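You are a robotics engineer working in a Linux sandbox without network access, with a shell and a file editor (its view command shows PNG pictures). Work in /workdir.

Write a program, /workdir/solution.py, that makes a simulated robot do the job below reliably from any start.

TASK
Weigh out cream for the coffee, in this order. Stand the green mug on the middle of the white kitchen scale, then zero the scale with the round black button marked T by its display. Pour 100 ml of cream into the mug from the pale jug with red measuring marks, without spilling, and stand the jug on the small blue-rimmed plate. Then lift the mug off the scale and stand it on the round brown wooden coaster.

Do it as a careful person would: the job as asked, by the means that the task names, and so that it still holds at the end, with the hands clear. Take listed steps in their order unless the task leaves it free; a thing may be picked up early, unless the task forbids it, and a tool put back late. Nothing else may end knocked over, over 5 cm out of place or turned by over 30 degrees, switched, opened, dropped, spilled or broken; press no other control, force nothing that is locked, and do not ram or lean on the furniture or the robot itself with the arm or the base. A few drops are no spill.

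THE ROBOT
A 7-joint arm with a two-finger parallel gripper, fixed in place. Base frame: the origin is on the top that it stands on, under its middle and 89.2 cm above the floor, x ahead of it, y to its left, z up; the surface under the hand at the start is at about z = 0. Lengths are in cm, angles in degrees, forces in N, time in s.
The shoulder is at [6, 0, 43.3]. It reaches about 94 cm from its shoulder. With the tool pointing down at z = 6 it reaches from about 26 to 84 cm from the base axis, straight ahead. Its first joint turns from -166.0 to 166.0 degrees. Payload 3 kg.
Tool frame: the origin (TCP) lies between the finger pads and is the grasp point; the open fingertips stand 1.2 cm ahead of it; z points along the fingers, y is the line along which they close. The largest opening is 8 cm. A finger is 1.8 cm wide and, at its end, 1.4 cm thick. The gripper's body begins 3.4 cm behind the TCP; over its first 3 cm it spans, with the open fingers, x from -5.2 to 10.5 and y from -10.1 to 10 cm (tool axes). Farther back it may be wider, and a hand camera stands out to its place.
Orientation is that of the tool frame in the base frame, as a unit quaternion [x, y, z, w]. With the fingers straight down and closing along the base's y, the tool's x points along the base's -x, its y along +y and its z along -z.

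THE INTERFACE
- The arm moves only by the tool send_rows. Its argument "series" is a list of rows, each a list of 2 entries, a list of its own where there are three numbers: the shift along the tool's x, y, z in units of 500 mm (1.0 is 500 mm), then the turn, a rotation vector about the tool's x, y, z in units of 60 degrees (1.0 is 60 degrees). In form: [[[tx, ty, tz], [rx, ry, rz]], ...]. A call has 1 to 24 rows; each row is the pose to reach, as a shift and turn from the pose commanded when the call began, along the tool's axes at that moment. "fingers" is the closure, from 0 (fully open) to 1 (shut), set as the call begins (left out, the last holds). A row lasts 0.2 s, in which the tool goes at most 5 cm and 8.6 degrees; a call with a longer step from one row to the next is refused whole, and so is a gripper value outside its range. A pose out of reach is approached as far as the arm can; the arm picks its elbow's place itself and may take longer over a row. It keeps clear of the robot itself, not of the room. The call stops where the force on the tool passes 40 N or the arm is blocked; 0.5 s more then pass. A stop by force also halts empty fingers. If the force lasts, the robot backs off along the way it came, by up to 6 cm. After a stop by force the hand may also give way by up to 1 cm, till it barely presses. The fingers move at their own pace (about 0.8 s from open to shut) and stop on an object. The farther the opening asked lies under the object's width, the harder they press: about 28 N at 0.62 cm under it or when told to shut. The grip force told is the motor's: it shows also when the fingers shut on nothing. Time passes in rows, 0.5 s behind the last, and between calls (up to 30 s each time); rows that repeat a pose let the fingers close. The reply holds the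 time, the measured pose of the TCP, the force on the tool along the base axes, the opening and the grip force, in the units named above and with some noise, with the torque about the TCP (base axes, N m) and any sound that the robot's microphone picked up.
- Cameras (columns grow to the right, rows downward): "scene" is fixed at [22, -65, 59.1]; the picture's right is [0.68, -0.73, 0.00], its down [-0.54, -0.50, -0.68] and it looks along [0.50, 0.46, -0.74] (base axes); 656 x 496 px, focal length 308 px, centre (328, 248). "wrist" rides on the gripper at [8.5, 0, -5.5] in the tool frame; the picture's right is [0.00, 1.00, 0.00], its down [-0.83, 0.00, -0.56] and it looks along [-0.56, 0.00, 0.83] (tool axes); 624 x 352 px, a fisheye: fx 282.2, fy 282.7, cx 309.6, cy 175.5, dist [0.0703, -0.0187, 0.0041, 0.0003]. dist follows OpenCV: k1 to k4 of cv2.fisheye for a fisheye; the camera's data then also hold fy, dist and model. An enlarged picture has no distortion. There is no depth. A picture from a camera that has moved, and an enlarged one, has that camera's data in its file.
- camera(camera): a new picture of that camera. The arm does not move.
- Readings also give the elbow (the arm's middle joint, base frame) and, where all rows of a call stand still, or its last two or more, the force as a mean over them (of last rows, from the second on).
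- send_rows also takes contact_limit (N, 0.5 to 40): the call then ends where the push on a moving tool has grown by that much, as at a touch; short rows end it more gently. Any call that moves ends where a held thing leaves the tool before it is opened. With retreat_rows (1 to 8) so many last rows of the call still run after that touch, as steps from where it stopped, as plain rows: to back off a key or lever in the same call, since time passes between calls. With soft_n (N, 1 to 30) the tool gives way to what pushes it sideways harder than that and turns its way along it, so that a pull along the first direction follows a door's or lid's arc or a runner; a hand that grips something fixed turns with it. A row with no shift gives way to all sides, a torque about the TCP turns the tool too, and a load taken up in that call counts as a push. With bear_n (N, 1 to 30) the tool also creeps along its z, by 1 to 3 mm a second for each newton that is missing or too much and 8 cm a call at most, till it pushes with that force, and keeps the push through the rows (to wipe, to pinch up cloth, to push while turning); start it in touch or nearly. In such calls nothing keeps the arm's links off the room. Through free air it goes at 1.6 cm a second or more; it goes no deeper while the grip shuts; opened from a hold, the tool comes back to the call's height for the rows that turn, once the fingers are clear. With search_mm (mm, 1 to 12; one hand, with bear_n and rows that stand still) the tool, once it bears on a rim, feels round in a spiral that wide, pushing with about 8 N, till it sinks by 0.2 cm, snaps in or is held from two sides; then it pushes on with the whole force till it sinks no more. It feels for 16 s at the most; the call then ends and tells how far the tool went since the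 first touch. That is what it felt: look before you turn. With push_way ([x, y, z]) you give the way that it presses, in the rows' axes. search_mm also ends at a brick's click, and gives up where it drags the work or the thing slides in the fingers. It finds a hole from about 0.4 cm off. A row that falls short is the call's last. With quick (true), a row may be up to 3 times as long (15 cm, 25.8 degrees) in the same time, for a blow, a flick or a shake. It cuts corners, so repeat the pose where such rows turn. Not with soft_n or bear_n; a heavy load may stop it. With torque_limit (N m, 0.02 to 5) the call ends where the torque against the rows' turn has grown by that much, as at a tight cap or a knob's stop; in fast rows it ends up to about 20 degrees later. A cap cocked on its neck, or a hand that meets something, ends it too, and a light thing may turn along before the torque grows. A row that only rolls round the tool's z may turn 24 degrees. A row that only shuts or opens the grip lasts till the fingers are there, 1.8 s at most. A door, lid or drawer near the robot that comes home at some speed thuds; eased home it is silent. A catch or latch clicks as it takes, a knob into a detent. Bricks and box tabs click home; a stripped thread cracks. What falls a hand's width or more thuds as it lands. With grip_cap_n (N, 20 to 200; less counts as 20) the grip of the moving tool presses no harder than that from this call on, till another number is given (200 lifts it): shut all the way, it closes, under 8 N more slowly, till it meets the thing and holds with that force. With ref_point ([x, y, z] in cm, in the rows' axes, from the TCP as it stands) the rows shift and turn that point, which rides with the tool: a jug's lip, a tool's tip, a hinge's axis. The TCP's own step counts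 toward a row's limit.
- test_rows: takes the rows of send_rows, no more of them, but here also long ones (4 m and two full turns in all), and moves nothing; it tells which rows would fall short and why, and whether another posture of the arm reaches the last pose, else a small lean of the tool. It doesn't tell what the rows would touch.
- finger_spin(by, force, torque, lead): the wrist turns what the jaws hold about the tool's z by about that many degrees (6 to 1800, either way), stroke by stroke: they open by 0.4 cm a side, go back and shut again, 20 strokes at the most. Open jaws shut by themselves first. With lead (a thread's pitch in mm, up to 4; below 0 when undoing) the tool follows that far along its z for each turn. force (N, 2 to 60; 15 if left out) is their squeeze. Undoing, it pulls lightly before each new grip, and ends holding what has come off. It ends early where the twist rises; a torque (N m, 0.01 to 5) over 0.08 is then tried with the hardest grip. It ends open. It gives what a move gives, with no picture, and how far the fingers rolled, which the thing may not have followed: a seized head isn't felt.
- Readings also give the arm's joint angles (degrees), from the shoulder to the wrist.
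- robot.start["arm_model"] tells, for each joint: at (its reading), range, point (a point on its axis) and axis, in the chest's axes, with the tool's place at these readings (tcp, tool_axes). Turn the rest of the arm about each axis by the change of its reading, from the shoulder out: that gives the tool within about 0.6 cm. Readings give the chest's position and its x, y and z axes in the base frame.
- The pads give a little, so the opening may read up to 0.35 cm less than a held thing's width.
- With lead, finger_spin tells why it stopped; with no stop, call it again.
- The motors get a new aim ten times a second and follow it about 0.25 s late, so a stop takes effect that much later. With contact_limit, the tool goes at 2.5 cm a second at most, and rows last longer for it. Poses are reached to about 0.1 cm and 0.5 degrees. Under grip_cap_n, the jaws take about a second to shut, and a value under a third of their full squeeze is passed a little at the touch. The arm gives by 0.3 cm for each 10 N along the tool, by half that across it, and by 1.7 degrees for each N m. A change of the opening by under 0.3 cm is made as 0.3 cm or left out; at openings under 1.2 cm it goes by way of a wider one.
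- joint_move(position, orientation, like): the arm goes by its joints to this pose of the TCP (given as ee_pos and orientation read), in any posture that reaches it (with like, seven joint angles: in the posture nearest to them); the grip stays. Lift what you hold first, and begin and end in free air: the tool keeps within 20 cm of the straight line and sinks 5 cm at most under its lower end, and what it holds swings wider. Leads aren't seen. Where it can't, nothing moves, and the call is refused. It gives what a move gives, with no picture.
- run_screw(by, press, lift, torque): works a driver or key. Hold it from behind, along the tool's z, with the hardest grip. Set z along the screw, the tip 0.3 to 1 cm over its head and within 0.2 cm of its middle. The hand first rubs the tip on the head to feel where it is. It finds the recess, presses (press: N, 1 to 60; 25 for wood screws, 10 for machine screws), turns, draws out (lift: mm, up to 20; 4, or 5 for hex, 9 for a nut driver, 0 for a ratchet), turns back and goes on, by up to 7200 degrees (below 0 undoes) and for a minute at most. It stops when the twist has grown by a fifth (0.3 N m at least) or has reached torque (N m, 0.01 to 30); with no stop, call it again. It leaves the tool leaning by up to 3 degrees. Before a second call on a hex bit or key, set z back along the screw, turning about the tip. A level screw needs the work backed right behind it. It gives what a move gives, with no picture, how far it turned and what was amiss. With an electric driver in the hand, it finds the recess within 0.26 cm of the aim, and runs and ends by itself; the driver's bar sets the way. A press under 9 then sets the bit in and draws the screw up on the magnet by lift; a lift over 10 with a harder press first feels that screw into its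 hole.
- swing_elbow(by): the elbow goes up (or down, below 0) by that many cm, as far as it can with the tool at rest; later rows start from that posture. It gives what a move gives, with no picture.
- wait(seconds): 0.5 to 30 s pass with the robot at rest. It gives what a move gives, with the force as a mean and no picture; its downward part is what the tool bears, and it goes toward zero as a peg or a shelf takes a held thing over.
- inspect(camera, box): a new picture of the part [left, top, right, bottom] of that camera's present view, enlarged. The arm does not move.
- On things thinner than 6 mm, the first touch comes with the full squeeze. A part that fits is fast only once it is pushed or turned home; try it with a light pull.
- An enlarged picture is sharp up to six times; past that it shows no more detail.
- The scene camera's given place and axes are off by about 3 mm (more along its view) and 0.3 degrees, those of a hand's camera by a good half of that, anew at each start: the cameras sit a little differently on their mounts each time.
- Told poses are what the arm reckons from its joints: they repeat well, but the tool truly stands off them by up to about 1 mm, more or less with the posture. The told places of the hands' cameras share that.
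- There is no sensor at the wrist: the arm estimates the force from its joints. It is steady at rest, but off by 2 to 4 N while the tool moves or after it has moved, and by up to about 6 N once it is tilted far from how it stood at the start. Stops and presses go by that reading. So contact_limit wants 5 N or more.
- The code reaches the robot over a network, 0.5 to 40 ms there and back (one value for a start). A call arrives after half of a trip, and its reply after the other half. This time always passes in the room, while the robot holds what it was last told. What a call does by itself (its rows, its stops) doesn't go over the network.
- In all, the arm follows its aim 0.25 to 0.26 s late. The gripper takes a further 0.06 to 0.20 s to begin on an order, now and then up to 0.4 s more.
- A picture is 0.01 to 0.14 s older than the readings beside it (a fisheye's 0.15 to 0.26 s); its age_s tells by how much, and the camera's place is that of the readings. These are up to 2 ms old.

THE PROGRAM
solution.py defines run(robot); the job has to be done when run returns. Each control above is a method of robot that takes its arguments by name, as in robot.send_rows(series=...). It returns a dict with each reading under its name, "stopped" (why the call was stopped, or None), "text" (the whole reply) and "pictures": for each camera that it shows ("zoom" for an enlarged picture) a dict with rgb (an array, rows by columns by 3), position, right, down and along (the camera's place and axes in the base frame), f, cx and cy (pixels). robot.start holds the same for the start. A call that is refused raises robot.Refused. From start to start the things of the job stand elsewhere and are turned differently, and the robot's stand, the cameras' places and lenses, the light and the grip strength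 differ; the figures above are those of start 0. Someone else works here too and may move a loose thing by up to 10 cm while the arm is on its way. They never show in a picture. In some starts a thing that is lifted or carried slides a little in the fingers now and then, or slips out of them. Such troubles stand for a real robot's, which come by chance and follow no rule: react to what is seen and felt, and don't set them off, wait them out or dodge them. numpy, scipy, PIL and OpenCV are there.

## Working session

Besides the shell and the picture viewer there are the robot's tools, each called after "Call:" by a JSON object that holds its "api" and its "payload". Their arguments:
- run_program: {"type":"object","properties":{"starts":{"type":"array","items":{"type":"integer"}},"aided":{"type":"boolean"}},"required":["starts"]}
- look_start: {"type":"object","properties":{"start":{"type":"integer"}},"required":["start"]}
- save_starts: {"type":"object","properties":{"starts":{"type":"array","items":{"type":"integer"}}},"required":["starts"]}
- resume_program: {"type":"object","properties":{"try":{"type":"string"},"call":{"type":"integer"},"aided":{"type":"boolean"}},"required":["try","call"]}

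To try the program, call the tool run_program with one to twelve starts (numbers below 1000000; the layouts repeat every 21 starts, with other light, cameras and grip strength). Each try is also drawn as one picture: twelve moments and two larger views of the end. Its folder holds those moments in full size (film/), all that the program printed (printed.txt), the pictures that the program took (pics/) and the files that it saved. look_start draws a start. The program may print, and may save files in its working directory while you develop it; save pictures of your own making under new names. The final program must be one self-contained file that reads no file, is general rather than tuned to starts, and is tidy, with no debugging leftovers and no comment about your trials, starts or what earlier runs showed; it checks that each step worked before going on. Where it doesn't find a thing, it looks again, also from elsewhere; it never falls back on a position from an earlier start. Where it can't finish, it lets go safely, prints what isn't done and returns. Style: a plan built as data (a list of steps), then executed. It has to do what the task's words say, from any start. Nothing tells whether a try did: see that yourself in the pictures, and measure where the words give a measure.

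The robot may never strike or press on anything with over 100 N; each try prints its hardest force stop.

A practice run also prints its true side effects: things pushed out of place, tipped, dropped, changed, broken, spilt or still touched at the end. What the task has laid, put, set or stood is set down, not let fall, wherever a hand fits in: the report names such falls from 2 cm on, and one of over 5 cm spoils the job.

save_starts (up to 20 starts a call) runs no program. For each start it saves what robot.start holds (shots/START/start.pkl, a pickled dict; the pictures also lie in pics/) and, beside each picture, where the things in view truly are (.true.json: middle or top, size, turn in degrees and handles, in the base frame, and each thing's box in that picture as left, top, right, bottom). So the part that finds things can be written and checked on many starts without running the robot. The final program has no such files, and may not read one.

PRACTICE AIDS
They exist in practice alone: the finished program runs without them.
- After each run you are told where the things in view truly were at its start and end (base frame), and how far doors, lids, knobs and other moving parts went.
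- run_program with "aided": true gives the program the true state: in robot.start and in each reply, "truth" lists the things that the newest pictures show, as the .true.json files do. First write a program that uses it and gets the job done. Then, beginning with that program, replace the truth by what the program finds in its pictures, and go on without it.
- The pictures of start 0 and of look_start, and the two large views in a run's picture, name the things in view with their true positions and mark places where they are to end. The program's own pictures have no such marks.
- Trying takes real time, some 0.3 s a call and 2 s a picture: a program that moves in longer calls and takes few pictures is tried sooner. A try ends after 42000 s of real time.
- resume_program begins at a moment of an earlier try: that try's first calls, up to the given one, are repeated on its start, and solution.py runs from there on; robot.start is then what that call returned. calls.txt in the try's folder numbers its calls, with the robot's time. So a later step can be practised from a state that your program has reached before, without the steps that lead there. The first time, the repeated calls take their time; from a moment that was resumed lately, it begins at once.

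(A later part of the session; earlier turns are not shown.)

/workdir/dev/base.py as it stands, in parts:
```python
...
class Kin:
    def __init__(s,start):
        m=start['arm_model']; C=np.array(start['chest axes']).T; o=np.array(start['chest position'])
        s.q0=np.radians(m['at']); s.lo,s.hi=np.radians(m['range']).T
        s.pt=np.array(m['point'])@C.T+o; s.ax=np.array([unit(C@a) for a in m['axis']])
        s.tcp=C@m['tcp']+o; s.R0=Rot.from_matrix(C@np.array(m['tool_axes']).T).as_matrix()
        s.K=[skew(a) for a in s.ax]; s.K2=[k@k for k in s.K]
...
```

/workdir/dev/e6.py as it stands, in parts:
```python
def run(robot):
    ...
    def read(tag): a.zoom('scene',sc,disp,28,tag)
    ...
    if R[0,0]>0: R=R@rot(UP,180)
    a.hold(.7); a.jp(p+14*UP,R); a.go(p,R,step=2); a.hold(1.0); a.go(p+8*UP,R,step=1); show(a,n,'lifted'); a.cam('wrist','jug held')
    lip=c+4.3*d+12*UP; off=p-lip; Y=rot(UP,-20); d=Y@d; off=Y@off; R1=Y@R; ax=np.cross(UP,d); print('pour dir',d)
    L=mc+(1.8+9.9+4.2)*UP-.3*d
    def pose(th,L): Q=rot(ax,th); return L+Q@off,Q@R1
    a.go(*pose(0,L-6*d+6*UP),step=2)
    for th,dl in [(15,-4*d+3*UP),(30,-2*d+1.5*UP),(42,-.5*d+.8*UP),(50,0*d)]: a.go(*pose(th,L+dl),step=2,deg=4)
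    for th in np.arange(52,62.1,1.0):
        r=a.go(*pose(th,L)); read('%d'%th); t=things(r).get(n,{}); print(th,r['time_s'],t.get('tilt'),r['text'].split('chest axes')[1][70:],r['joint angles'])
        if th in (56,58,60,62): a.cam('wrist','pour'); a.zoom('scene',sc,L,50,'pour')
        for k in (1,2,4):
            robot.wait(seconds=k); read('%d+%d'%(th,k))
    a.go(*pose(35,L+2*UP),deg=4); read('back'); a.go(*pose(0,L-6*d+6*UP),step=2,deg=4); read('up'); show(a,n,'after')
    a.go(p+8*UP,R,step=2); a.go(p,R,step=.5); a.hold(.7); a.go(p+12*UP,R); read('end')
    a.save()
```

View /workdir/dev/m.png

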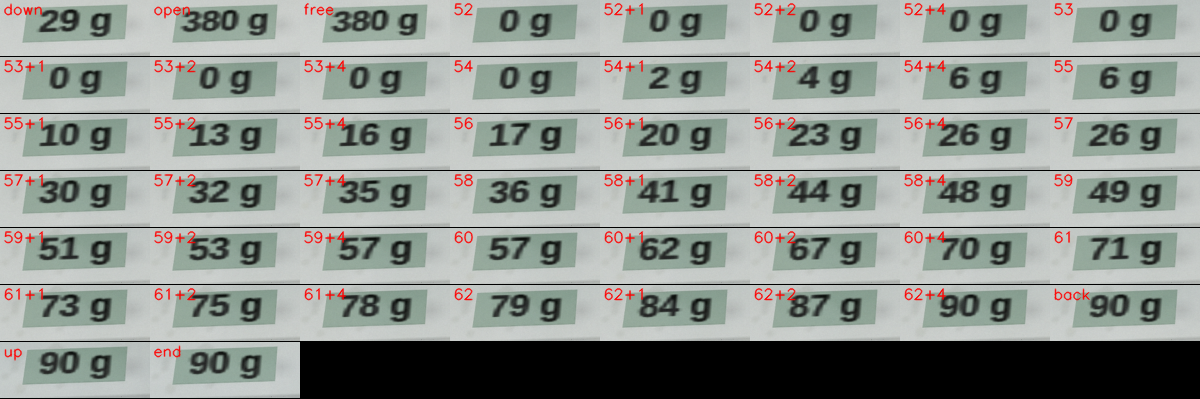

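View /workdir/dev/m2.png

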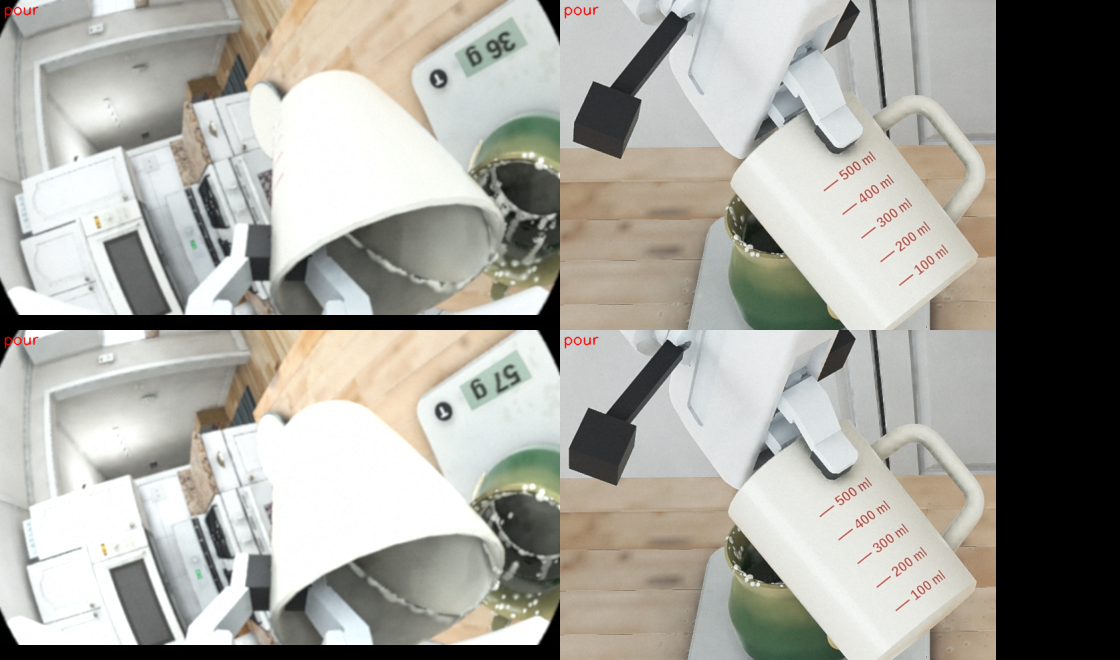

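```bash
cd /workdir; mkdir -p src; cat > src/a_head.py <<'E'
"""Weigh 100 ml of cream into the green mug.

Mug and jug are both wider than the jaws and swing when pinched by their handles, so they
are held by the wall, just under the rim. Things are found by fitting their outlines to the
pictures; every arm motion is simulated before it is sent; the pour is steered by the scale's
display. Lengths are in cm and angles in radians unless a name or comment says otherwise.
"""
from dataclasses import dataclass, replace

import cv2
import numpy as np
from scipy.spatial.transform import Rotation

rad = np.radians
UP = np.array([0.0, 0.0, 1.0])

TARGET_GRAMS = 100          # cream weighs 1 g per ml
TOLERANCE_GRAMS = 5


class Trouble(Exception):
    """A step did not work out; it may be tried again."""


class Hopeless(Trouble):
    """Going on could only do harm."""


# ---------------------------------------------------------------------------------------------
# Shapes of the things
# ---------------------------------------------------------------------------------------------

@dataclass(frozen=True)
class Vessel:
    profile: tuple          # (radius, height) of the outside, from foot to rim
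    handle: tuple           # (radius, height) along the handle's centre line
    wall: float
    pinch_radius: float     # where the middle of the wall lies between the pads
    pinch_depth: float      # how far under the rim the TCP goes
    flare: float            # the wall's outward slope there

    @property
    def rim(self):
        return self.profile[-1][0]

    @property
    def height(self):
        return self.profile[-1][1]

    @property
    def girth(self):
        return max(r for r, _ in self.profile)


VESSELS = {
    "mug": Vessel(profile=((3.3, 0.0), (4.6, 1.9), (4.75, 4.0), (4.2, 6.0), (3.65, 8.1), (3.95, 9.8)),
                  handle=((4.3, 8.25), (6.1, 8.25), (7.2, 7.5), (7.6, 5.0), (7.2, 4.1), (5.0, 2.5)),
                  wall=0.45, pinch_radius=3.55, pinch_depth=0.8, flare=rad(8)),
    "jug": Vessel(profile=((4.15, 0.0), (4.2, 4.0), (4.25, 8.0), (4.3, 12.0)),
                  handle=((4.6, 10.0), (6.9, 10.0), (7.9, 9.2), (8.0, 4.8), (7.4, 3.9), (4.6, 3.1)),
                  wall=0.2, pinch_radius=4.15, pinch_depth=1.8, flare=0.0),
}
HANDLE_RADIUS = 0.57
DISCS = {"plate": (8.8, 2.0), "coaster": (4.6, 0.8)}        # radius, height
# The scale's frame: x runs along the display's text, y from the display to the pan.
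SCALE_HALF, SCALE_CORNER, SCALE_TOP = (8.5, 11.0), 2.0, 1.8
PAN = np.array([0.0, 1.8, SCALE_TOP])
BUTTON, BUTTON_RADIUS = np.array([5.5, -8.6, 2.1]), 0.9
DISPLAY, DISPLAY_HALF = np.array([0.0, -8.6, SCALE_TOP]), (3.0, 1.2)


@dataclass
class Thing:
    """Where a thing stands: the middle of its foot, and the way its handle or x axis points."""
    name: str
    at: np.ndarray
    yaw: float = 0.0
    score: float = 0.0

    def point(self, local):
        return self.at + np.asarray(local) @ turn_z(self.yaw).T

    @property
    def top(self):
        """The place on it where a vessel is to stand."""
        if self.name == "scale":
            return self.point(PAN)
        return self.at + DISCS[self.name][1] * UP


# ---------------------------------------------------------------------------------------------
# Geometry
# ---------------------------------------------------------------------------------------------

def unit(v):
    return v / np.maximum(np.linalg.norm(v, axis=-1, keepdims=True), 1e-9)


def heading(angle):
    return np.stack([np.cos(angle), np.sin(angle), np.zeros_like(angle, dtype=float)], -1)


def bearing(v):
    return np.arctan2(v[..., 1], v[..., 0])


def wrap(angle):
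    return (angle + np.pi) % (2 * np.pi) - np.pi


def apart(a, b):
    """Level distance."""
    return np.linalg.norm((a - b)[..., :2], axis=-1)


def turn_about(axis, angle):
    angle = np.asarray(angle, float)
    i, j = (axis + 1) % 3, (axis + 2) % 3
    m = np.zeros(angle.shape + (3, 3))
    m[..., axis, axis] = 1
    m[..., i, i] = m[..., j, j] = np.cos(angle)
    m[..., j, i] = np.sin(angle)
    m[..., i, j] = -m[..., j, i]
    return m


def turn_y(angle):
    return turn_about(1, angle)


def turn_z(angle):
    return turn_about(2, angle)


def apply(m, v):
    return (m @ v[..., None])[..., 0]


def inverse(m):
    return np.swapaxes(m, -1, -2)


def combinations(*axes):
    return [a.ravel() for a in np.meshgrid(*axes, indexing="ij")]


def ramp(value, low, high):
    """0 at low, 1 at high."""
    return np.clip((value - low) / (high - low), 0, 1)


E
cat > src/c_plan.py <<'E'
# ---------------------------------------------------------------------------------------------
# The arm's model: kinematics and clearance, for many postures at once
# ---------------------------------------------------------------------------------------------

SHOULDER = np.array([6.0, 0.0, 43.3])
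CAMERA_IN_TOOL = np.array([8.5, 0.0, -5.5])
CAMERA_AXES = Rotation.from_matrix(np.array([[0, 1, 0], [-0.8261, 0, -0.5636],
                                             [-0.5636, 0, 0.8261]]).T).as_matrix()
FINGERTIP = 1.2

# Obstacles are upright prisms: x, y, yaw, half length, half width, rounding, bottom, top.
STAND_PLATE = (-2.5, 4.0, 0, 17.5, 17.0, 0, 7.0, 10.0)
STAND = [STAND_PLATE, (0, 0, 0, 0, 0, 10.0, 0, 7.0), (6, 0, 0, 0, 0, 7.2, 10.0, 37.0),
         (-2, 0, 0, 4.5, 5.5, 3.0, 10.0, 22.0), (-17, 17, 0, 0, 0, 4.0, 10.0, 150.0)]

# Balls that fill the hand (tool frame: x, y, z, radius): fingers, body, camera, wrist.
HAND_BALLS = np.array(
    [(0, s * 2.0, 0.3, 1.0) for s in (-1, 1)] + [(0, s * 2.9, -2.0, 1.2) for s in (-1, 1)]
    + [(0, y, -5.2, 2.3) for y in np.linspace(-8.4, 8.4, 7)]
    + [(0, y, -8.8, 2.9) for y in np.linspace(-7.8, 7.8, 5)]
    + [(-4.0, 0, -6.3, 2.6), (9.2, 0, -6.6, 2.1), (5.6, 0, -8.5, 1.5)]
    + [(0, -6.0, -13.0, 3.8), (0, 0, -14.0, 5.0), (0, 0, -19.0, 5.0), (0, 0, -23.0, 5.2)])
# Balls on the links: joint whose point they start from, (joint, cm along its axis) twice, radius.
FOREARM_BALLS = [(4, (4, 0), (5, 0), 5.6), (4, (4, 0), (5, 8), 4.8), (4, (4, -9), (5, 7.5), 4.0),
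                 (4, (4, -18), (5, 4), 5.0), (4, (4, -27), (5, 0), 6.0)]
ELBOW_BALLS = [(3, (3, 4.5), (3, 0), 6.5), (3, (3, -4.5), (3, 0), 6.5)]
UPPER_ARM_BALLS = [(1, (1, 6.3), (2, 0), 6.5), (1, (1, -6.3), (2, 0), 6.5),
                   (1, (2, 11), (2, 0), 6.3), (1, (2, 21), (2, 0), 6.0), (1, (1, -3), (0, -8), 6.8)]


def prisms(thing):
    """The obstacles that a thing makes; for a vessel the handle comes last."""
    x, y, z = thing.at
    if thing.name == "scale":
        return [(x, y, thing.yaw, *SCALE_HALF, 0, 0, SCALE_TOP + 0.2)]
    if thing.name in DISCS:
        return [(x, y, 0, 0, 0, DISCS[thing.name][0], 0, DISCS[thing.name][1])]
    v = VESSELS[thing.name]
    hx, hy, _ = thing.point([6.2, 0, 0])
    return [(x, y, 0, 0, 0, v.girth, z, z + 0.6 * v.height), (x, y, 0, 0, 0, v.rim, z, z + v.height),
            (hx, hy, thing.yaw, 1.8, 0, HANDLE_RADIUS, z + 2.5, z + v.handle[0][1] + HANDLE_RADIUS)]


def prism_distance(points, obstacles, flat=0.0):
    """From each point (widened to a level disc of radius flat) to the nearest obstacle."""
    x, y, z = (points[..., i].astype(np.float32) for i in range(3))
    nearest = np.full(x.shape, 1e3, np.float32)
    flat = np.asarray(flat, np.float32)
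    for ox, oy, yaw, length, width, rounding, bottom, top in np.asarray(obstacles, np.float32):
        dx, dy = x - ox, y - oy
        if length or width:
            c, s = np.cos(yaw), np.sin(yaw)
            dx, dy = (np.maximum(np.abs(c * dx + s * dy) - length, 0),
                      np.maximum(np.abs(c * dy - s * dx) - width, 0))
        side = np.maximum(np.sqrt(dx * dx + dy * dy) - rounding - flat, 0)
        height = np.maximum(np.maximum(bottom - z, z - top), 0)
        np.minimum(nearest, side * side + height * height, out=nearest)
    return np.sqrt(nearest)


def shortage(margin, least, ample):
    """The cost of a margin: nothing where it is ample, infinite where it is under the least."""
    return np.where(margin < least, np.inf, ramp(margin, ample, least) ** 2)


class ArmModel:
    def __init__(self, start):
        model, chest = start["arm_model"], np.array(start["chest axes"]).T
        origin = np.array(start["chest position"])
        self.rest = rad(model["at"])
        self.low, self.high = rad(model["range"]).T
        self.points = np.array(model["point"]) @ chest.T + origin
        self.axes = unit(np.array(model["axis"]) @ chest.T)
        self.tcp = chest @ model["tcp"] + origin
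        self.tool = Rotation.from_matrix(chest @ np.array(model["tool_axes"]).T).as_matrix()
        self.cross = np.array([np.cross(np.eye(3), a) for a in self.axes])

    def forward(self, q):
        """Tool position and axes, and each joint's point and axis."""
        n = len(q)
        turn, shift = np.tile(np.eye(3), (n, 1, 1)), np.zeros((n, 3))
        points, axes = np.empty((n, 7, 3)), np.empty((n, 7, 3))
        sine, versine = np.sin(q - self.rest), 1 - np.cos(q - self.rest)
        for i, k in enumerate(self.cross):
            flat = turn.reshape(-1, 3)
            points[:, i] = (flat @ self.points[i]).reshape(n, 3) + shift
            axes[:, i] = (flat @ self.axes[i]).reshape(n, 3)
            turn = (turn + sine[:, i, None, None] * (flat @ k).reshape(n, 3, 3)
                    + versine[:, i, None, None] * (flat @ k @ k).reshape(n, 3, 3))
            shift = points[:, i] - turn @ self.points[i]
        return turn @ self.tcp + shift, turn @ self.tool, points, axes

    def reach(self, q, p, axes, rounds):
        """Move the joints as little as possible to the pose, as the arm itself does in rows."""
        for round_ in range(rounds + 1):
            state = now, now_axes, points, joint_axes = self.forward(q)
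            twist = 0.5 * np.cross(now_axes, axes, axis=-2).sum(-1)
            error = np.concatenate([(p - now) / 30, twist], 1)
            if round_ == rounds:
                aligned = (now_axes * axes).sum((1, 2)) > 2
                return q, np.where(aligned, 30 * np.linalg.norm(error, axis=1), np.inf), state
            jacobian = np.concatenate([np.cross(joint_axes, now[:, None] - points) / 30, joint_axes], 2)
            gram = inverse(jacobian) @ jacobian + 1e-4 * np.eye(6)
            step = (jacobian @ np.linalg.solve(gram, error[..., None]))[..., 0]
            step *= np.minimum(1, 0.4 / np.maximum(np.abs(step).max(1, keepdims=True), 1e-9))
            q = np.clip(q + step, self.low, self.high)

    def solve(self, p, axes, swivel):
        """Elbow-up postures for the poses, with the elbow swung aside by about swivel."""
        azimuth = bearing(p - 15 * axes[..., 2] - SHOULDER)
        roll = wrap(azimuth - bearing(axes[..., 1]) + np.pi / 2 + rad(45)) - rad(45)
        q = np.tile(rad([0.0, 25, 0, 120, 0, 50, 0]), (len(p), 1))
        q[:, 0], q[:, 2], q[:, 6] = azimuth - 0.8 * swivel, swivel, roll
        return self.reach(np.clip(q, self.low, self.high), p, axes, 25)

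    @staticmethod
    def link_balls(state, table):
        _, _, points, axes = state
        centres = [points[:, j] + s * axes[:, a] + t * axes[:, b] for j, (a, s), (b, t), _ in table]
        return np.stack(centres, 1), np.array([row[-1] for row in table])

    def outer_balls(self, state):
        """Hand and forearm."""
        hand = state[0][:, None] + HAND_BALLS[:, :3] @ inverse(state[1])
        forearm, radii = self.link_balls(state, FOREARM_BALLS)
        return np.concatenate([hand, forearm], 1), np.concatenate([HAND_BALLS[:, 3], radii])

    def all_balls(self, state):
        parts = [self.outer_balls(state), self.link_balls(state, ELBOW_BALLS + UPPER_ARM_BALLS)]
        return np.concatenate([c for c, _ in parts], 1), np.concatenate([r for _, r in parts])

    def cost(self, q, state, obstacles, least=0.6, ample=3.0):
        """How near each posture comes to the joints' ends, to the robot itself and to things."""
        ends = np.minimum(q - self.low, self.high - q)
        cost = shortage(ends, rad(2), rad(14)).sum(1) + shortage(q[:, 3], rad(31), rad(50))
        centres, radii = self.outer_balls(state)
        inner, inner_radii = self.link_balls(state, UPPER_ARM_BALLS)
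        square = ((centres ** 2).sum(2)[:, :, None] + (inner ** 2).sum(2)[:, None]
                  - 2 * centres @ inverse(inner))
        own = (np.sqrt(square[:, :-1]) - radii[:-1, None] - inner_radii).min((1, 2))
        own = np.minimum(own, (prism_distance(centres, STAND) - radii).min(1))
        elbow, elbow_radii = self.link_balls(state, ELBOW_BALLS)
        own = np.minimum(own, (prism_distance(elbow, STAND) - elbow_radii).min(1))
        things = np.minimum(prism_distance(centres, obstacles), centres[..., 2]) - radii
        return cost + shortage(own, 1.5, 5.0) + shortage(things.min(1), least, ample)

    def transit(self, start, goal, obstacles):
        """Postures through which the joints can go from start to goal in free air, or None."""
        middle = (start + goal) / 2
        raised = middle - rad([0, 25, 0, 10, 0, 0, 0])
        spread = np.random.default_rng(0).normal(size=(150, 7)) * rad([15, 15, 15, 15, 20, 20, 5])
        vias = np.clip(np.vstack([middle, raised, raised + spread]), self.low + 0.1, self.high - 0.1)
        t = np.linspace(0, 1, 13)[1:, None, None]
        q = np.concatenate([start + t * (vias - start), vias + t[:-1] * (goal - vias)]).reshape(-1, 7)
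        cost = self.cost(q, self.forward(q), obstacles, 1.5, 7.0).reshape(-1, len(vias))
        cost = cost.mean(0) + 0.4 * np.linalg.norm(vias - middle, axis=1)
        best = np.argmin(cost)
        if not np.isfinite(cost[best]):
            return None
        corners = [start, goal] if best == 0 else [start, vias[best], goal]
        return [q for a, b in zip(corners, corners[1:]) for q in self.hops(a, b)]

    def hops(self, a, b):
        """Cut a joint move into pieces in which the tool neither bulges nor sags much."""
        t = np.linspace(0, 1, 9)[:, None]
        p = self.forward(a + t * (b - a))[0]
        bulge = np.linalg.norm(p - (p[0] + t * (p[-1] - p[0])), axis=1).max()
        if bulge < 12 and p[:, 2].min() > min(p[0, 2], p[-1, 2]) - 2.5:
            return [b]
        return self.hops(a, (a + b) / 2) + self.hops((a + b) / 2, b)


# ---------------------------------------------------------------------------------------------
# Planning
#
# A path is a list of keys (x, y, z, yaw, tilt) for a frame that rides with the tool. For a held
# vessel that frame stands in the middle of its foot, with x pointing away from the fingers.
# ---------------------------------------------------------------------------------------------

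APPROACH = 4.5              # the fingers come down on the wall from this far above
CARRY_LOW, CARRY_HIGH = 4.0, 15.0
TILT_WATCH, TILT_MAX = rad(30), rad(76)


def key(at, yaw, tilt=0.0):
    at, yaw, tilt = np.asarray(at, float), np.asarray(yaw, float), np.asarray(tilt, float)
    shape = np.broadcast_shapes(at.shape[:-1], yaw.shape, tilt.shape)
    return np.concatenate([np.broadcast_to(at, shape + (3,)), np.broadcast_to(yaw, shape)[..., None],
                           np.broadcast_to(tilt, shape)[..., None]], -1)


def raised(keys, height):
    return keys + np.multiply.outer(height, [0, 0, 1, 0, 0])


def key_axes(keys):
    return turn_z(keys[..., 3]) @ turn_y(keys[..., 4])


def tool_pose(keys, offset, grip):
    axes = key_axes(keys)
    return keys[..., :3] + apply(axes, offset), axes @ grip


def wall_grip(vessel, lean, side):
    """The tool's place and axes in the vessel's frame: pads on the wall, leaning along it."""
    upright = turn_z(side * np.pi / 2) @ np.diag([-1.0, 1.0, -1.0])
    grip = turn_y(-vessel.flare) @ upright @ turn_y(lean)
    room = 3.4 * np.cos(lean) - 1.9 * np.abs(np.sin(lean)) - 0.55       # under the hand's body
    depth = np.minimum(vessel.pinch_depth, room)
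    return np.stack([np.full_like(lean, -vessel.pinch_radius), 0 * lean, vessel.height - depth], -1), grip


def pour_key(mouth, yaw, tilt):
    """The jug's key at this tilt: its lip over the mug's mouth, its wall just clear of the rim."""
    mug, jug = VESSELS["mug"], VESSELS["jug"]
    short = np.interp(tilt, rad([0, 15, 30, 42]), [6.6, 3.8, 1.2, 0.2])
    above = (0.9 + (mug.rim - short) * np.cos(tilt)) / np.sin(np.maximum(tilt, TILT_WATCH))
    above = np.where(tilt < TILT_WATCH, np.interp(tilt, rad([0, 30]), [4.6, 6.56]), np.maximum(above, 2.9))
    lip = mouth - short[..., None] * heading(yaw) + above[..., None] * UP
    return key(lip - apply(turn_z(yaw) @ turn_y(tilt), np.array([jug.rim, 0, jug.height])), yaw, tilt)


def way_out(at, vessel):
    """The level shift that lets a vessel rise past the edge of the robot's stand."""
    x, y, _, length, width = STAND_PLATE[:5]
    away = at[:2] - np.clip(at[:2], [x - length, y - width], [x + length, y + width])
    return np.append(unit(away) * max(0.0, vessel.girth + 1.5 - np.linalg.norm(away)), 0)


def load_discs(vessel):
    """Level discs (x, y, z, disc radius, thickness) that fill a vessel; its handle along x."""
    radii, heights = np.array(vessel.profile).T
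    body = [(0, 0, z, np.interp(z, heights, radii), 0) for z in np.linspace(0, vessel.height, 9)]
    return np.array(body + [(r, 0, z, 0, HANDLE_RADIUS + 0.2) for r, z in vessel.handle[1:5]])


@dataclass
class Options:
    """Many candidate ways at once, each simulated up to the same stage."""
    q: np.ndarray           # the posture reached
    cost: np.ndarray
    offset: np.ndarray      # the tool's place in the riding frame
    grip: np.ndarray        # the tool's axes in the riding frame
    handle: np.ndarray      # the handle's bearing in the riding frame
    family: np.ndarray      # options with the same grasp share this number
    first_q: np.ndarray     # the posture in which the first path begins
    paths: list             # per stage, the keys of every option

    def __len__(self):
        return len(self.cost)

    def __getitem__(self, index):
        fields = {name: value[index] for name, value in vars(self).items() if name != "paths"}
        return Options(paths=[path[index] for path in self.paths], **fields)

    @property
    def end(self):
        return self.paths[-1][:, -1]

    def times(self, *choices):
        """Every option with every combination of the choices."""
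        index, *values = combinations(np.arange(len(self)), *choices)
        return (self[index], *values)

    def best(self, count, per_family=None):
        order = np.argsort(self.cost)
        if per_family:
            rank = np.zeros(len(self), int)
            for family in np.unique(self.family):
                members = order[self.family[order] == family]
                rank[members] = np.arange(len(members))
            order = order[rank[order] < per_family]
        return self[order[:count]]


class Planner:
    def __init__(self, model, things):
        self.model, self.things = model, things

    def obstacles(self, *without):
        return [p for name, thing in self.things.items() if name not in without for p in prisms(thing)]

    def begin(self, keys, offset, grip, handle, cost):
        """Options for all postures that reach these keys."""
        index, swivel = combinations(np.arange(len(keys)), rad([0, -45, 45]))
        q, miss, _ = self.model.solve(*tool_pose(keys[index], offset[index], grip[index]), swivel)
        cost = cost[index] + 0.15 * q[:, 2] ** 2 + 0.1 * q[:, 4] ** 2
        options = Options(q, cost, offset[index], grip[index], handle[index], index, q, [keys[index, None]])
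        return options[miss < 0.05]

    def follow(self, options, keys, obstacles, load=None, load_obstacles=(), least=0.6):
        """Simulate the rows along the keys; keep the options that get through."""
        keys = np.stack([options.end] + list(keys), 1)
        options = replace(options, paths=options.paths + [keys])
        worst = np.zeros(len(options))
        for leg in range(keys.shape[1] - 1):
            if not len(options):
                break
            span = options.paths[-1][:, leg + 1] - options.paths[-1][:, leg]
            steps = np.ceil(np.maximum(np.linalg.norm(span[:, :3], axis=1) / 3.5,
                                       np.abs(span[:, 3:]).max(1) / rad(11)) + 1e-6)
            q = options.q.copy()
            for step in range(1, int(steps.max()) + 1):
                live = np.flatnonzero((steps >= step) & np.isfinite(worst))
                if not len(live):
                    break
                now = options.paths[-1][live, leg] + span[live] * (step / steps[live, None])
                pose = tool_pose(now, options.offset[live], options.grip[live])
                reached, miss, state = self.model.reach(q[live], *pose, 3)
                cost = self.model.cost(reached, state, obstacles, least)
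                cost += shortage(rad(35) - np.abs(reached - q[live]).max(1), 0, rad(15))
                if load is not None:
                    cost += self.load_cost(now, options.handle[live], load, load_obstacles)
                worst[live] = np.maximum(worst[live], np.where(miss < 0.1, cost, np.inf))
                q[live] = reached
            alive = np.isfinite(worst)
            options, worst = replace(options, q=q)[alive], worst[alive]
        return replace(options, cost=options.cost + worst)

    @staticmethod
    def load_cost(keys, handle, discs, obstacles):
        axes = key_axes(keys) @ turn_z(handle)
        centres = keys[:, None, :3] + discs[:, :3] @ inverse(axes)
        stand = (prism_distance(centres, STAND, discs[:, 3]) - discs[:, 4]).min(1)
        things = (prism_distance(centres, obstacles, discs[:, 3]) - discs[:, 4]).min(1)
        return shortage(stand, 0.1, 2.0) + shortage(things, 0.4, 2.0)

    def grasps(self, name):
        """Ways to come down on the wall of a standing vessel."""
        thing, vessel = self.things[name], VESSELS[name]
        # The fingers keep off the handle, and so does the jug's lip, which lies opposite them.
        handles = np.arange(45, 136 if name == "jug" else 181, 15)
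        handles = rad(np.concatenate([handles, -handles]) + 180.0)
        leans = rad([0, 12, -12, 24, -24, 33, -33] + ([42, -42] if name == "mug" else []))
        handle, lean, side = combinations(wrap(handles), leans, [-1, 1])
        offset, grip = wall_grip(vessel, lean, side)
        keys = key(thing.at, thing.yaw - handle)
        cost = (1.2 * (lean / rad(33)) ** 2 + 0.3 * ramp(np.abs(handle), rad(115), rad(135))
                + (0.3 * ramp(np.abs(handle), rad(65), rad(45)) if name == "jug" else 0))
        options = self.begin(raised(keys, APPROACH + 3), offset, grip, handle, cost)
        return self.follow(options, [raised(options.end, -APPROACH - 3)],
                           self.obstacles(name) + prisms(thing)[-1:], least=0.2)

    def holding(self, q, at, yaw, offset, grip, handle):
        """The one option that the arm is in now."""
        return Options(q[None], np.zeros(1), offset[None], grip[None], np.array([handle]),
                       np.zeros(1, int), q[None], [key(at, yaw)[None, None]])

    def lift(self, options, name):
        out = np.append(way_out(options.end[0, :3], VESSELS[name]), [0, 0])
        start = options.end
        clear = max(CARRY_LOW - start[0, 2], 2.0)
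        keys = [raised(start, 0.6), raised(start, 0.6) + out] if out.any() else []
        return self.follow(options, keys + [raised(start + out, clear)], self.obstacles(name))

    def carry(self, options, name, goal, yaw):
        """Routes to a point in the air: low and straight if possible, else round or over things."""
        index, height, aside = combinations(np.arange(len(options)), [CARRY_LOW, CARRY_HIGH], [0, -9, 9, -18, 18])
        detour = 1.5 * (height > CARRY_LOW) + 0.035 * np.abs(aside)
        goal = np.broadcast_to(goal, (len(options), 3))
        done, found = np.zeros(len(options), bool), []
        for price in np.unique(detour):
            pick = (detour == price) & ~done[index]
            if not pick.any():
                continue
            rows, batch = index[pick], options[index[pick]]
            a, b = batch.end, key(goal[rows], yaw[rows])
            level = np.maximum(height[pick], np.minimum(a[:, 2], b[:, 2]))
            a_up, b_up = (raised(k, np.maximum(level - k[:, 2], 0)) for k in (a, b))
            middle = (a_up + b_up) / 2
            middle[:, :3] += aside[pick, None] * heading(bearing(b - a) + np.pi / 2)
            batch = replace(batch, cost=batch.cost + price + 0.12 * np.abs(b - a)[:, 3], family=rows)
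            batch = self.follow(batch, [a_up, middle, b_up, b], self.obstacles(name),
                                load_discs(VESSELS[name]), self.obstacles(name))
            done[batch.family[batch.cost < options.cost[batch.family] + price + 1.2]] = True
            found.append(replace(batch, family=options.family[batch.family]))
        return joined(found)

    def turned(self, options, at_end):
        """The options with each yaw that leaves the wrist within its range and within reach."""
        options, turn = options.times(rad(np.arange(-300, 301, 15)))
        yaw = options.end[:, 3] + turn
        p, axes = tool_pose(at_end(yaw), options.offset, options.grip)
        swing = wrap(bearing(p - SHOULDER) - bearing(options.end[:, :3] - SHOULDER))
        roll = options.q[:, 6] + swing - turn
        flange = p - 20.7 * axes[..., 2] - SHOULDER
        stretch = np.hypot((flange * axes[..., 2]).sum(1), np.linalg.norm(np.cross(flange, axes[..., 2]), axis=1) - 8.8)
        keep = (roll > self.model.low[6] - 0.3) & (roll < self.model.high[6] + 0.3) & (stretch < 72)
        return options[keep], yaw[keep]

    def set_downs(self, options, name, spot, yaw_cost=None, count=1500):
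        """Ways to carry the vessel over the spot, stand it there and draw the fingers out."""
        out = way_out(spot, VESSELS[name])
        hover = spot + out + max(CARRY_LOW - spot[2], 2.5) * UP
        options, yaw = self.turned(options, lambda yaw: key(spot, yaw))
        if yaw_cost is not None:
            options = replace(options, cost=options.cost + yaw_cost(yaw + options.handle))
        # Carrying is dear to simulate, so weed out the end poses that no posture suits first.
        q, miss, state = self.model.solve(*tool_pose(key(spot, yaw), options.offset, options.grip), 0.0)
        rough = np.minimum(self.model.cost(q, state, self.obstacles(name)), 4) + 4 * (miss > 0.05)
        order = np.argsort(options.cost + rough + 0.12 * np.abs(yaw - options.end[:, 3]))[:count]
        if not len(order):
            return options
        options = self.carry(options[order], name, hover, yaw[order])
        down = key(spot, options.end[:, 3])
        keys = [raised(down, 0.6) + np.append(out, [0, 0]), raised(down, 0.6)] if out.any() else []
        options = self.follow(options, keys + [down], self.obstacles(name),
                              load_discs(VESSELS[name])[-4:], [p for p in self.obstacles(name) if p[7] > 3] + STAND)
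        return self.follow(options, [raised(options.end, APPROACH + 3)], self.obstacles(name))

    def pours(self, options, scene):
        """Ways to bring the jug beside the mug and tip it, with the display in view."""
        mug, scale = self.things["mug"], self.things["scale"]
        mouth = mug.at + VESSELS["mug"].height * UP
        options, yaw = self.turned(options, lambda yaw: pour_key(mouth, yaw, 0 * yaw + rad(30)))
        hidden = sum(~self.wrist_sees_display(pour_key(mouth, yaw, 0 * yaw + tilt), options.offset, options.grip)
                     for tilt in rad([45, 58, 70]))
        over_handle = ramp(np.abs(wrap(yaw + np.pi - mug.yaw)), rad(60), rad(35))
        options = replace(options, cost=options.cost + 1.5 * hidden + 6 * over_handle)
        order = np.argsort(options.cost + 0.12 * np.abs(yaw - options.end[:, 3]))[:1500]
        if not len(order):
            return options
        options, yaw = options[order], yaw[order]
        options = self.carry(options, "jug", pour_key(mouth, yaw, 0 * yaw)[:, :3], yaw)
        yaw = options.end[:, 3]
        tilts = rad([15, 30, 42, 54, 65, 76, 65, 54, 42, 30, 15, 0])
        return self.follow(options, [pour_key(mouth, yaw, 0 * yaw + tilt) for tilt in tilts], self.obstacles("jug"),
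                           load_discs(VESSELS["jug"])[-4:], self.obstacles("jug"), least=0.0)

    def wrist_sees_display(self, keys, offset, grip):
        """Whether the whole display shows past the mug and the held jug."""
        p, axes = tool_pose(keys, offset, grip)
        eye = p + axes @ CAMERA_IN_TOOL
        corners = self.things["scale"].point(DISPLAY + np.array([(x, y, 0) for x in (-3.2, 3.2) for y in (-1.4, 1.4)]))
        rays = corners - eye[:, None]
        local = rays @ (axes @ CAMERA_AXES)
        off_axis = np.arctan2(np.linalg.norm(local[..., :2], axis=2), local[..., 2])
        spot = np.abs(unit(local[..., :2])) * off_axis[..., None]
        seen = (spot[..., 0] < rad(56)).all(1) & (spot[..., 1] < rad(32)).all(1)
        along = (eye[:, None, None] + rays[:, :, None] * np.linspace(0.1, 0.95, 22)[:, None]).reshape(len(p), -1, 3)
        jug = prisms(Thing("jug", np.zeros(3)))
        in_jug = (along - keys[:, None, :3]) @ key_axes(keys)
        return (seen & (prism_distance(in_jug, jug[:2]).min(1) > 0.3)
                & (prism_distance(along, prisms(self.things["mug"])).min(1) > 0.3))


def joined(parts):
    fields = {name: np.concatenate([vars(part)[name] for part in parts]) for name in vars(parts[0]) if name != "paths"}
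    return Options(paths=[np.concatenate(stage) for stage in zip(*(part.paths for part in parts))], **fields)


E
cat > dev/tplan.py <<'E'
import sys,pickle,json,time
exec(open('src/a_head.py').read()+open('src/c_plan.py').read())
NAMES={'green mug':'mug','pitcher of cream':'jug','used side plate':'plate','birch coaster':'coaster'}
def truth_things(tr):
    T={}
    for t in tr:
        y=rad(t.get('yaw',0))
        if t['name'] in NAMES:
            n=NAMES[t['name']]; off={'mug':1.75,'jug':2.15}.get(n,0)
            T[n]=Thing(n,np.array([*t['centre'][:2],t['foot_top_z'][0]])-off*heading(y),y)
        if t['name']=='kitchen scale pan': T['scale']=Thing('scale',np.array([*t['top'][:2],0])-1.8*heading(y+np.pi/2),y)
    return T
def desc(o):
    if not len(o): return 'NONE'
    b=o.best(1); z=b.grip[0][:,2]
    return 'n=%d cost %.2f lean %.0f handle %.0f q0 %s qend %s'%(len(o),b.cost[0],np.degrees(np.arcsin(z[1])),np.degrees(b.handle[0]),np.degrees(b.first_q[0]).round().astype(int),np.degrees(b.q[0]).round().astype(int))
if __name__=='__main__':
  for s in map(int,sys.argv[1:]):
    st=pickle.load(open(f'shots/{s}/start.pkl','rb')); T=truth_things(json.load(open(f'shots/{s}/pics/000_scene.true.json'))['things'])
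    P=Planner(ArmModel(st),T); t0=time.time()
    g=P.lift(P.grasps('mug').best(150,2),'mug'); sc=T['scale']
    o=P.set_downs(g,'mug',sc.top,lambda h:2*ramp(np.abs(wrap(h-sc.yaw-np.pi/2)),rad(45),rad(130))); print(s,'mug ',desc(o),'%.1fs'%(time.time()-t0)); t0=time.time()
    b=o.best(1); T['mug']=Thing('mug',sc.top,b.end[0,3]+b.handle[0])
    g=P.grasps('jug'); g=P.lift(g.best(250,2),'jug'); o=P.pours(g,None); print(s,'pour',desc(o),'%.1fs'%(time.time()-t0)); t0=time.time()
    o=P.set_downs(o.best(200,3),'jug',T['plate'].top); print(s,'plat',desc(o),'%.1fs'%(time.time()-t0)); t0=time.time()
    if len(o):
        b=o.best(1); T['jug']=Thing('jug',T['plate'].top,b.end[0,3]+b.handle[0])
        k=b.paths[4][0]; print('     vis',[bool(P.wrist_sees_display(k[i:i+1],b.offset,b.grip)[0]) for i in range(2,7)],'h',b.paths[3][0][:,2].max(),b.paths[5][0][:,2].max())
    g=P.lift(P.grasps('mug').best(300,2),'mug'); spot=T['coaster'].top; w=way_out(spot,VESSELS['mug']); spot=spot+unit(w)*max(0,np.linalg.norm(w)-1.5)
    o=P.set_downs(g,'mug',spot); print(s,'coas',desc(o),'%.1fs'%(time.time()-t0))
E
export OPENBLAS_NUM_THREADS=1; timeout 550 python3 dev/tplan.py 0 2 14 19
```

```text
0 mug  n=1344 cost 0.49 lean -12 handle -105 q0 [ -16    2   20  168   89   10 -103] qend [-29  19  -6 135  35  30 -85] 0.9s
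0 pour n=1255 cost 0.29 lean 0 handle -75 q0 [-49  42   0  95   0  43 -43] qend [-44  27  -4 132   5  22 -30] 1.3s
0 plat n=37 cost 3.03 lean -24 handle 90 q0 [-34  41  -6  96 -16  60 -39] qend [ -59   70   14   48  -33   44 -135] 0.3s
     vis [True, True, True, True, False] h 4.200000000000003 4.5
0 coas n=1487 cost 0.00 lean 0 handle 30 q0 [-34  11   3 154   4   7  79] qend [-97  17  24 148  -4  11  44] 0.8s
2 mug  n=1473 cost 0.03 lean 0 handle -90 q0 [ 54  11  -1 152  -1  25 -94] qend [  32   29   -9  116    2   42 -111] 0.7s
2 pour n=1026 cost 0.84 lean 0 handle -105 q0 [ 44  56 -24  74  24  55  98] qend [ 14  31  -7 123   8  26 -22] 1.2s
2 plat n=1403 cost 1.09 lean 0 handle -105 q0 [ 44  56 -24  74  24  55  98] qend [ 17  66 -26  53  26  66  77] 0.7s
     vis [False, True, True, True, True] h 4.200000000000003 4.5
2 coas n=8 cost 2.61 lean -12 handle 90 q0 [ 36  19 -16 142 -22   8  90] qend [  26   16  -34  160 -137  -25   28] 2.9s
14 mug  n=1475 cost 0.00 lean 0 handle -90 q0 [ 47  10   3 155   6  23 105] qend [ 31  23  -5 128   3  38  84] 0.7s
14 pour n=1097 cost 0.26 lean 0 handle 75 q0 [  0  42   0  96   0  42 -24] qend [ 10  25  -2 135   3  20 -19] 1.1s
14 plat n=90 cost 1.92 lean 24 handle 105 q0 [ 16  56 -25  72  22  81  -5] qend [  -8   71   27   51  -23   39 -193] 0.3s
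     vis [False, True, True, True, True] h 4.200000000000003 4.5
14 coas n=260 cost 1.02 lean -12 handle 75 q0 [ 64  17 -37 153   2   2  75] qend [   3   18  -19  151 -144  -27   43] 2.0s
19 mug  n=1593 cost 1.93 lean 33 handle -75 q0 [-10   1  44 168 -23  44 -20] qend [-15  20  36 138 -38  61 -25] 0.8s
19 pour n=438 cost 0.47 lean 12 handle -90 q0 [13 41  0 95 -1 56 -5] qend [  8  20 -10 143  -7  28 -27] 1.6s
19 plat n=1467 cost 0.63 lean 12 handle -90 q0 [13 41  0 95 -1 56 -5] qend [ -5  61 -14  57  19  74  22] 0.7s
     vis [False, True, True, True, True] h 4.200000000000003 4.5
19 coas n=76 cost 2.80 lean 33 handle -15 q0 [  7  15   2 139   4  59 -10] qend [-21   0 -46 167 -19  46 -22] 1.9s
```

```bash
cd /workdir; ls; ls dev src runs; wc -l src/*.py dev/*.py; cat src/a_head.py
```

```text
dev
pics
runs
shots
solution.py
src
start0
dev:
base.py
e1.py
e2.py
e3.py
e4.py
e5.py
e6.py
fitnull.py
m.png
m2.png
meas.py
mont.py
ov.py
ov0.png
ov1.png
ov2.png
ov3.png
showlog.py
st.py
tplan.py

runs:
003_start0
004_start0
005_start0
006_start0
007_start0
008_start0
009_start0

src:
a_head.py
c_plan.py
  151 src/a_head.py
  452 src/c_plan.py
  121 dev/base.py
   19 dev/e1.py
   14 dev/e2.py
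   19 dev/e3.py
   41 dev/e4.py
   38 dev/e5.py
   36 dev/e6.py
   18 dev/fitnull.py
   14 dev/meas.py
   15 dev/mont.py
   15 dev/ov.py
    8 dev/showlog.py
   12 dev/st.py
   30 dev/tplan.py
 1003 total
"""Weigh 100 ml of cream into the green mug.

Mug and jug are both wider than the jaws and swing when pinched by their handles, so they
are held by the wall, just under the rim. Things are found by fitting their outlines to the
pictures; every arm motion is simulated before it is sent; the pour is steered by the scale's
display. Lengths are in cm and angles in radians unless a name or comment says otherwise.
"""
from dataclasses import dataclass, replace

import cv2
import numpy as np
from scipy.spatial.transform import Rotation

rad = np.radians
UP = np.array([0.0, 0.0, 1.0])

TARGET_GRAMS = 100          # cream weighs 1 g per ml
TOLERANCE_GRAMS = 5


class Trouble(Exception):
    """A step did not work out; it may be tried again."""


class Hopeless(Trouble):
    """Going on could only do harm."""


# ---------------------------------------------------------------------------------------------
# Shapes of the things
# ---------------------------------------------------------------------------------------------

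@dataclass(frozen=True)
class Vessel:
    profile: tuple          # (radius, height) of the outside, from foot to rim
    handle: tuple           # (radius, height) along the handle's centre line
    wall: float
    pinch_radius: float     # where the middle of the wall lies between the pads
    pinch_depth: float      # how far under the rim the TCP goes
    flare: float            # the wall's outward slope there

    @property
    def rim(self):
        return self.profile[-1][0]

    @property
    def height(self):
        return self.profile[-1][1]

    @property
    def girth(self):
        return max(r for r, _ in self.profile)


VESSELS = {
    "mug": Vessel(profile=((3.3, 0.0), (4.6, 1.9), (4.75, 4.0), (4.2, 6.0), (3.65, 8.1), (3.95, 9.8)),
                  handle=((4.3, 8.25), (6.1, 8.25), (7.2, 7.5), (7.6, 5.0), (7.2, 4.1), (5.0, 2.5)),
                  wall=0.45, pinch_radius=3.55, pinch_depth=0.8, flare=rad(8)),
    "jug": Vessel(profile=((4.15, 0.0), (4.2, 4.0), (4.25, 8.0), (4.3, 12.0)),
                  handle=((4.6, 10.0), (6.9, 10.0), (7.9, 9.2), (8.0, 4.8), (7.4, 3.9), (4.6, 3.1)),
                  wall=0.2, pinch_radius=4.15, pinch_depth=1.8, flare=0.0),
}
HANDLE_RADIUS = 0.57
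DISCS = {"plate": (8.8, 2.0), "coaster": (4.6, 0.8)}        # radius, height
# The scale's frame: x runs along the display's text, y from the display to the pan.
SCALE_HALF, SCALE_CORNER, SCALE_TOP = (8.5, 11.0), 2.0, 1.8
PAN = np.array([0.0, 1.8, SCALE_TOP])
BUTTON, BUTTON_RADIUS = np.array([5.5, -8.6, 2.1]), 0.9
DISPLAY, DISPLAY_HALF = np.array([0.0, -8.6, SCALE_TOP]), (3.0, 1.2)


@dataclass
class Thing:
    """Where a thing stands: the middle of its foot, and the way its handle or x axis points."""
    name: str
    at: np.ndarray
    yaw: float = 0.0
    score: float = 0.0

    def point(self, local):
        return self.at + np.asarray(local) @ turn_z(self.yaw).T

    @property
    def top(self):
        """The place on it where a vessel is to stand."""
        if self.name == "scale":
            return self.point(PAN)
        return self.at + DISCS[self.name][1] * UP


# ---------------------------------------------------------------------------------------------
# Geometry
# ---------------------------------------------------------------------------------------------

def unit(v):
    return v / np.maximum(np.linalg.norm(v, axis=-1, keepdims=True), 1e-9)


def heading(angle):
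    return np.stack([np.cos(angle), np.sin(angle), np.zeros_like(angle, dtype=float)], -1)


def bearing(v):
    return np.arctan2(v[..., 1], v[..., 0])


def wrap(angle):
    return (angle + np.pi) % (2 * np.pi) - np.pi


def apart(a, b):
    """Level distance."""
    return np.linalg.norm((a - b)[..., :2], axis=-1)


def turn_about(axis, angle):
    angle = np.asarray(angle, float)
    i, j = (axis + 1) % 3, (axis + 2) % 3
    m = np.zeros(angle.shape + (3, 3))
    m[..., axis, axis] = 1
    m[..., i, i] = m[..., j, j] = np.cos(angle)
    m[..., j, i] = np.sin(angle)
    m[..., i, j] = -m[..., j, i]
    return m


def turn_y(angle):
    return turn_about(1, angle)


def turn_z(angle):
    return turn_about(2, angle)


def apply(m, v):
    return (m @ v[..., None])[..., 0]


def inverse(m):
    return np.swapaxes(m, -1, -2)


def combinations(*axes):
    return [a.ravel() for a in np.meshgrid(*axes, indexing="ij")]


def ramp(value, low, high):
    """0 at low, 1 at high."""
    return np.clip((value - low) / (high - low), 0, 1)
```

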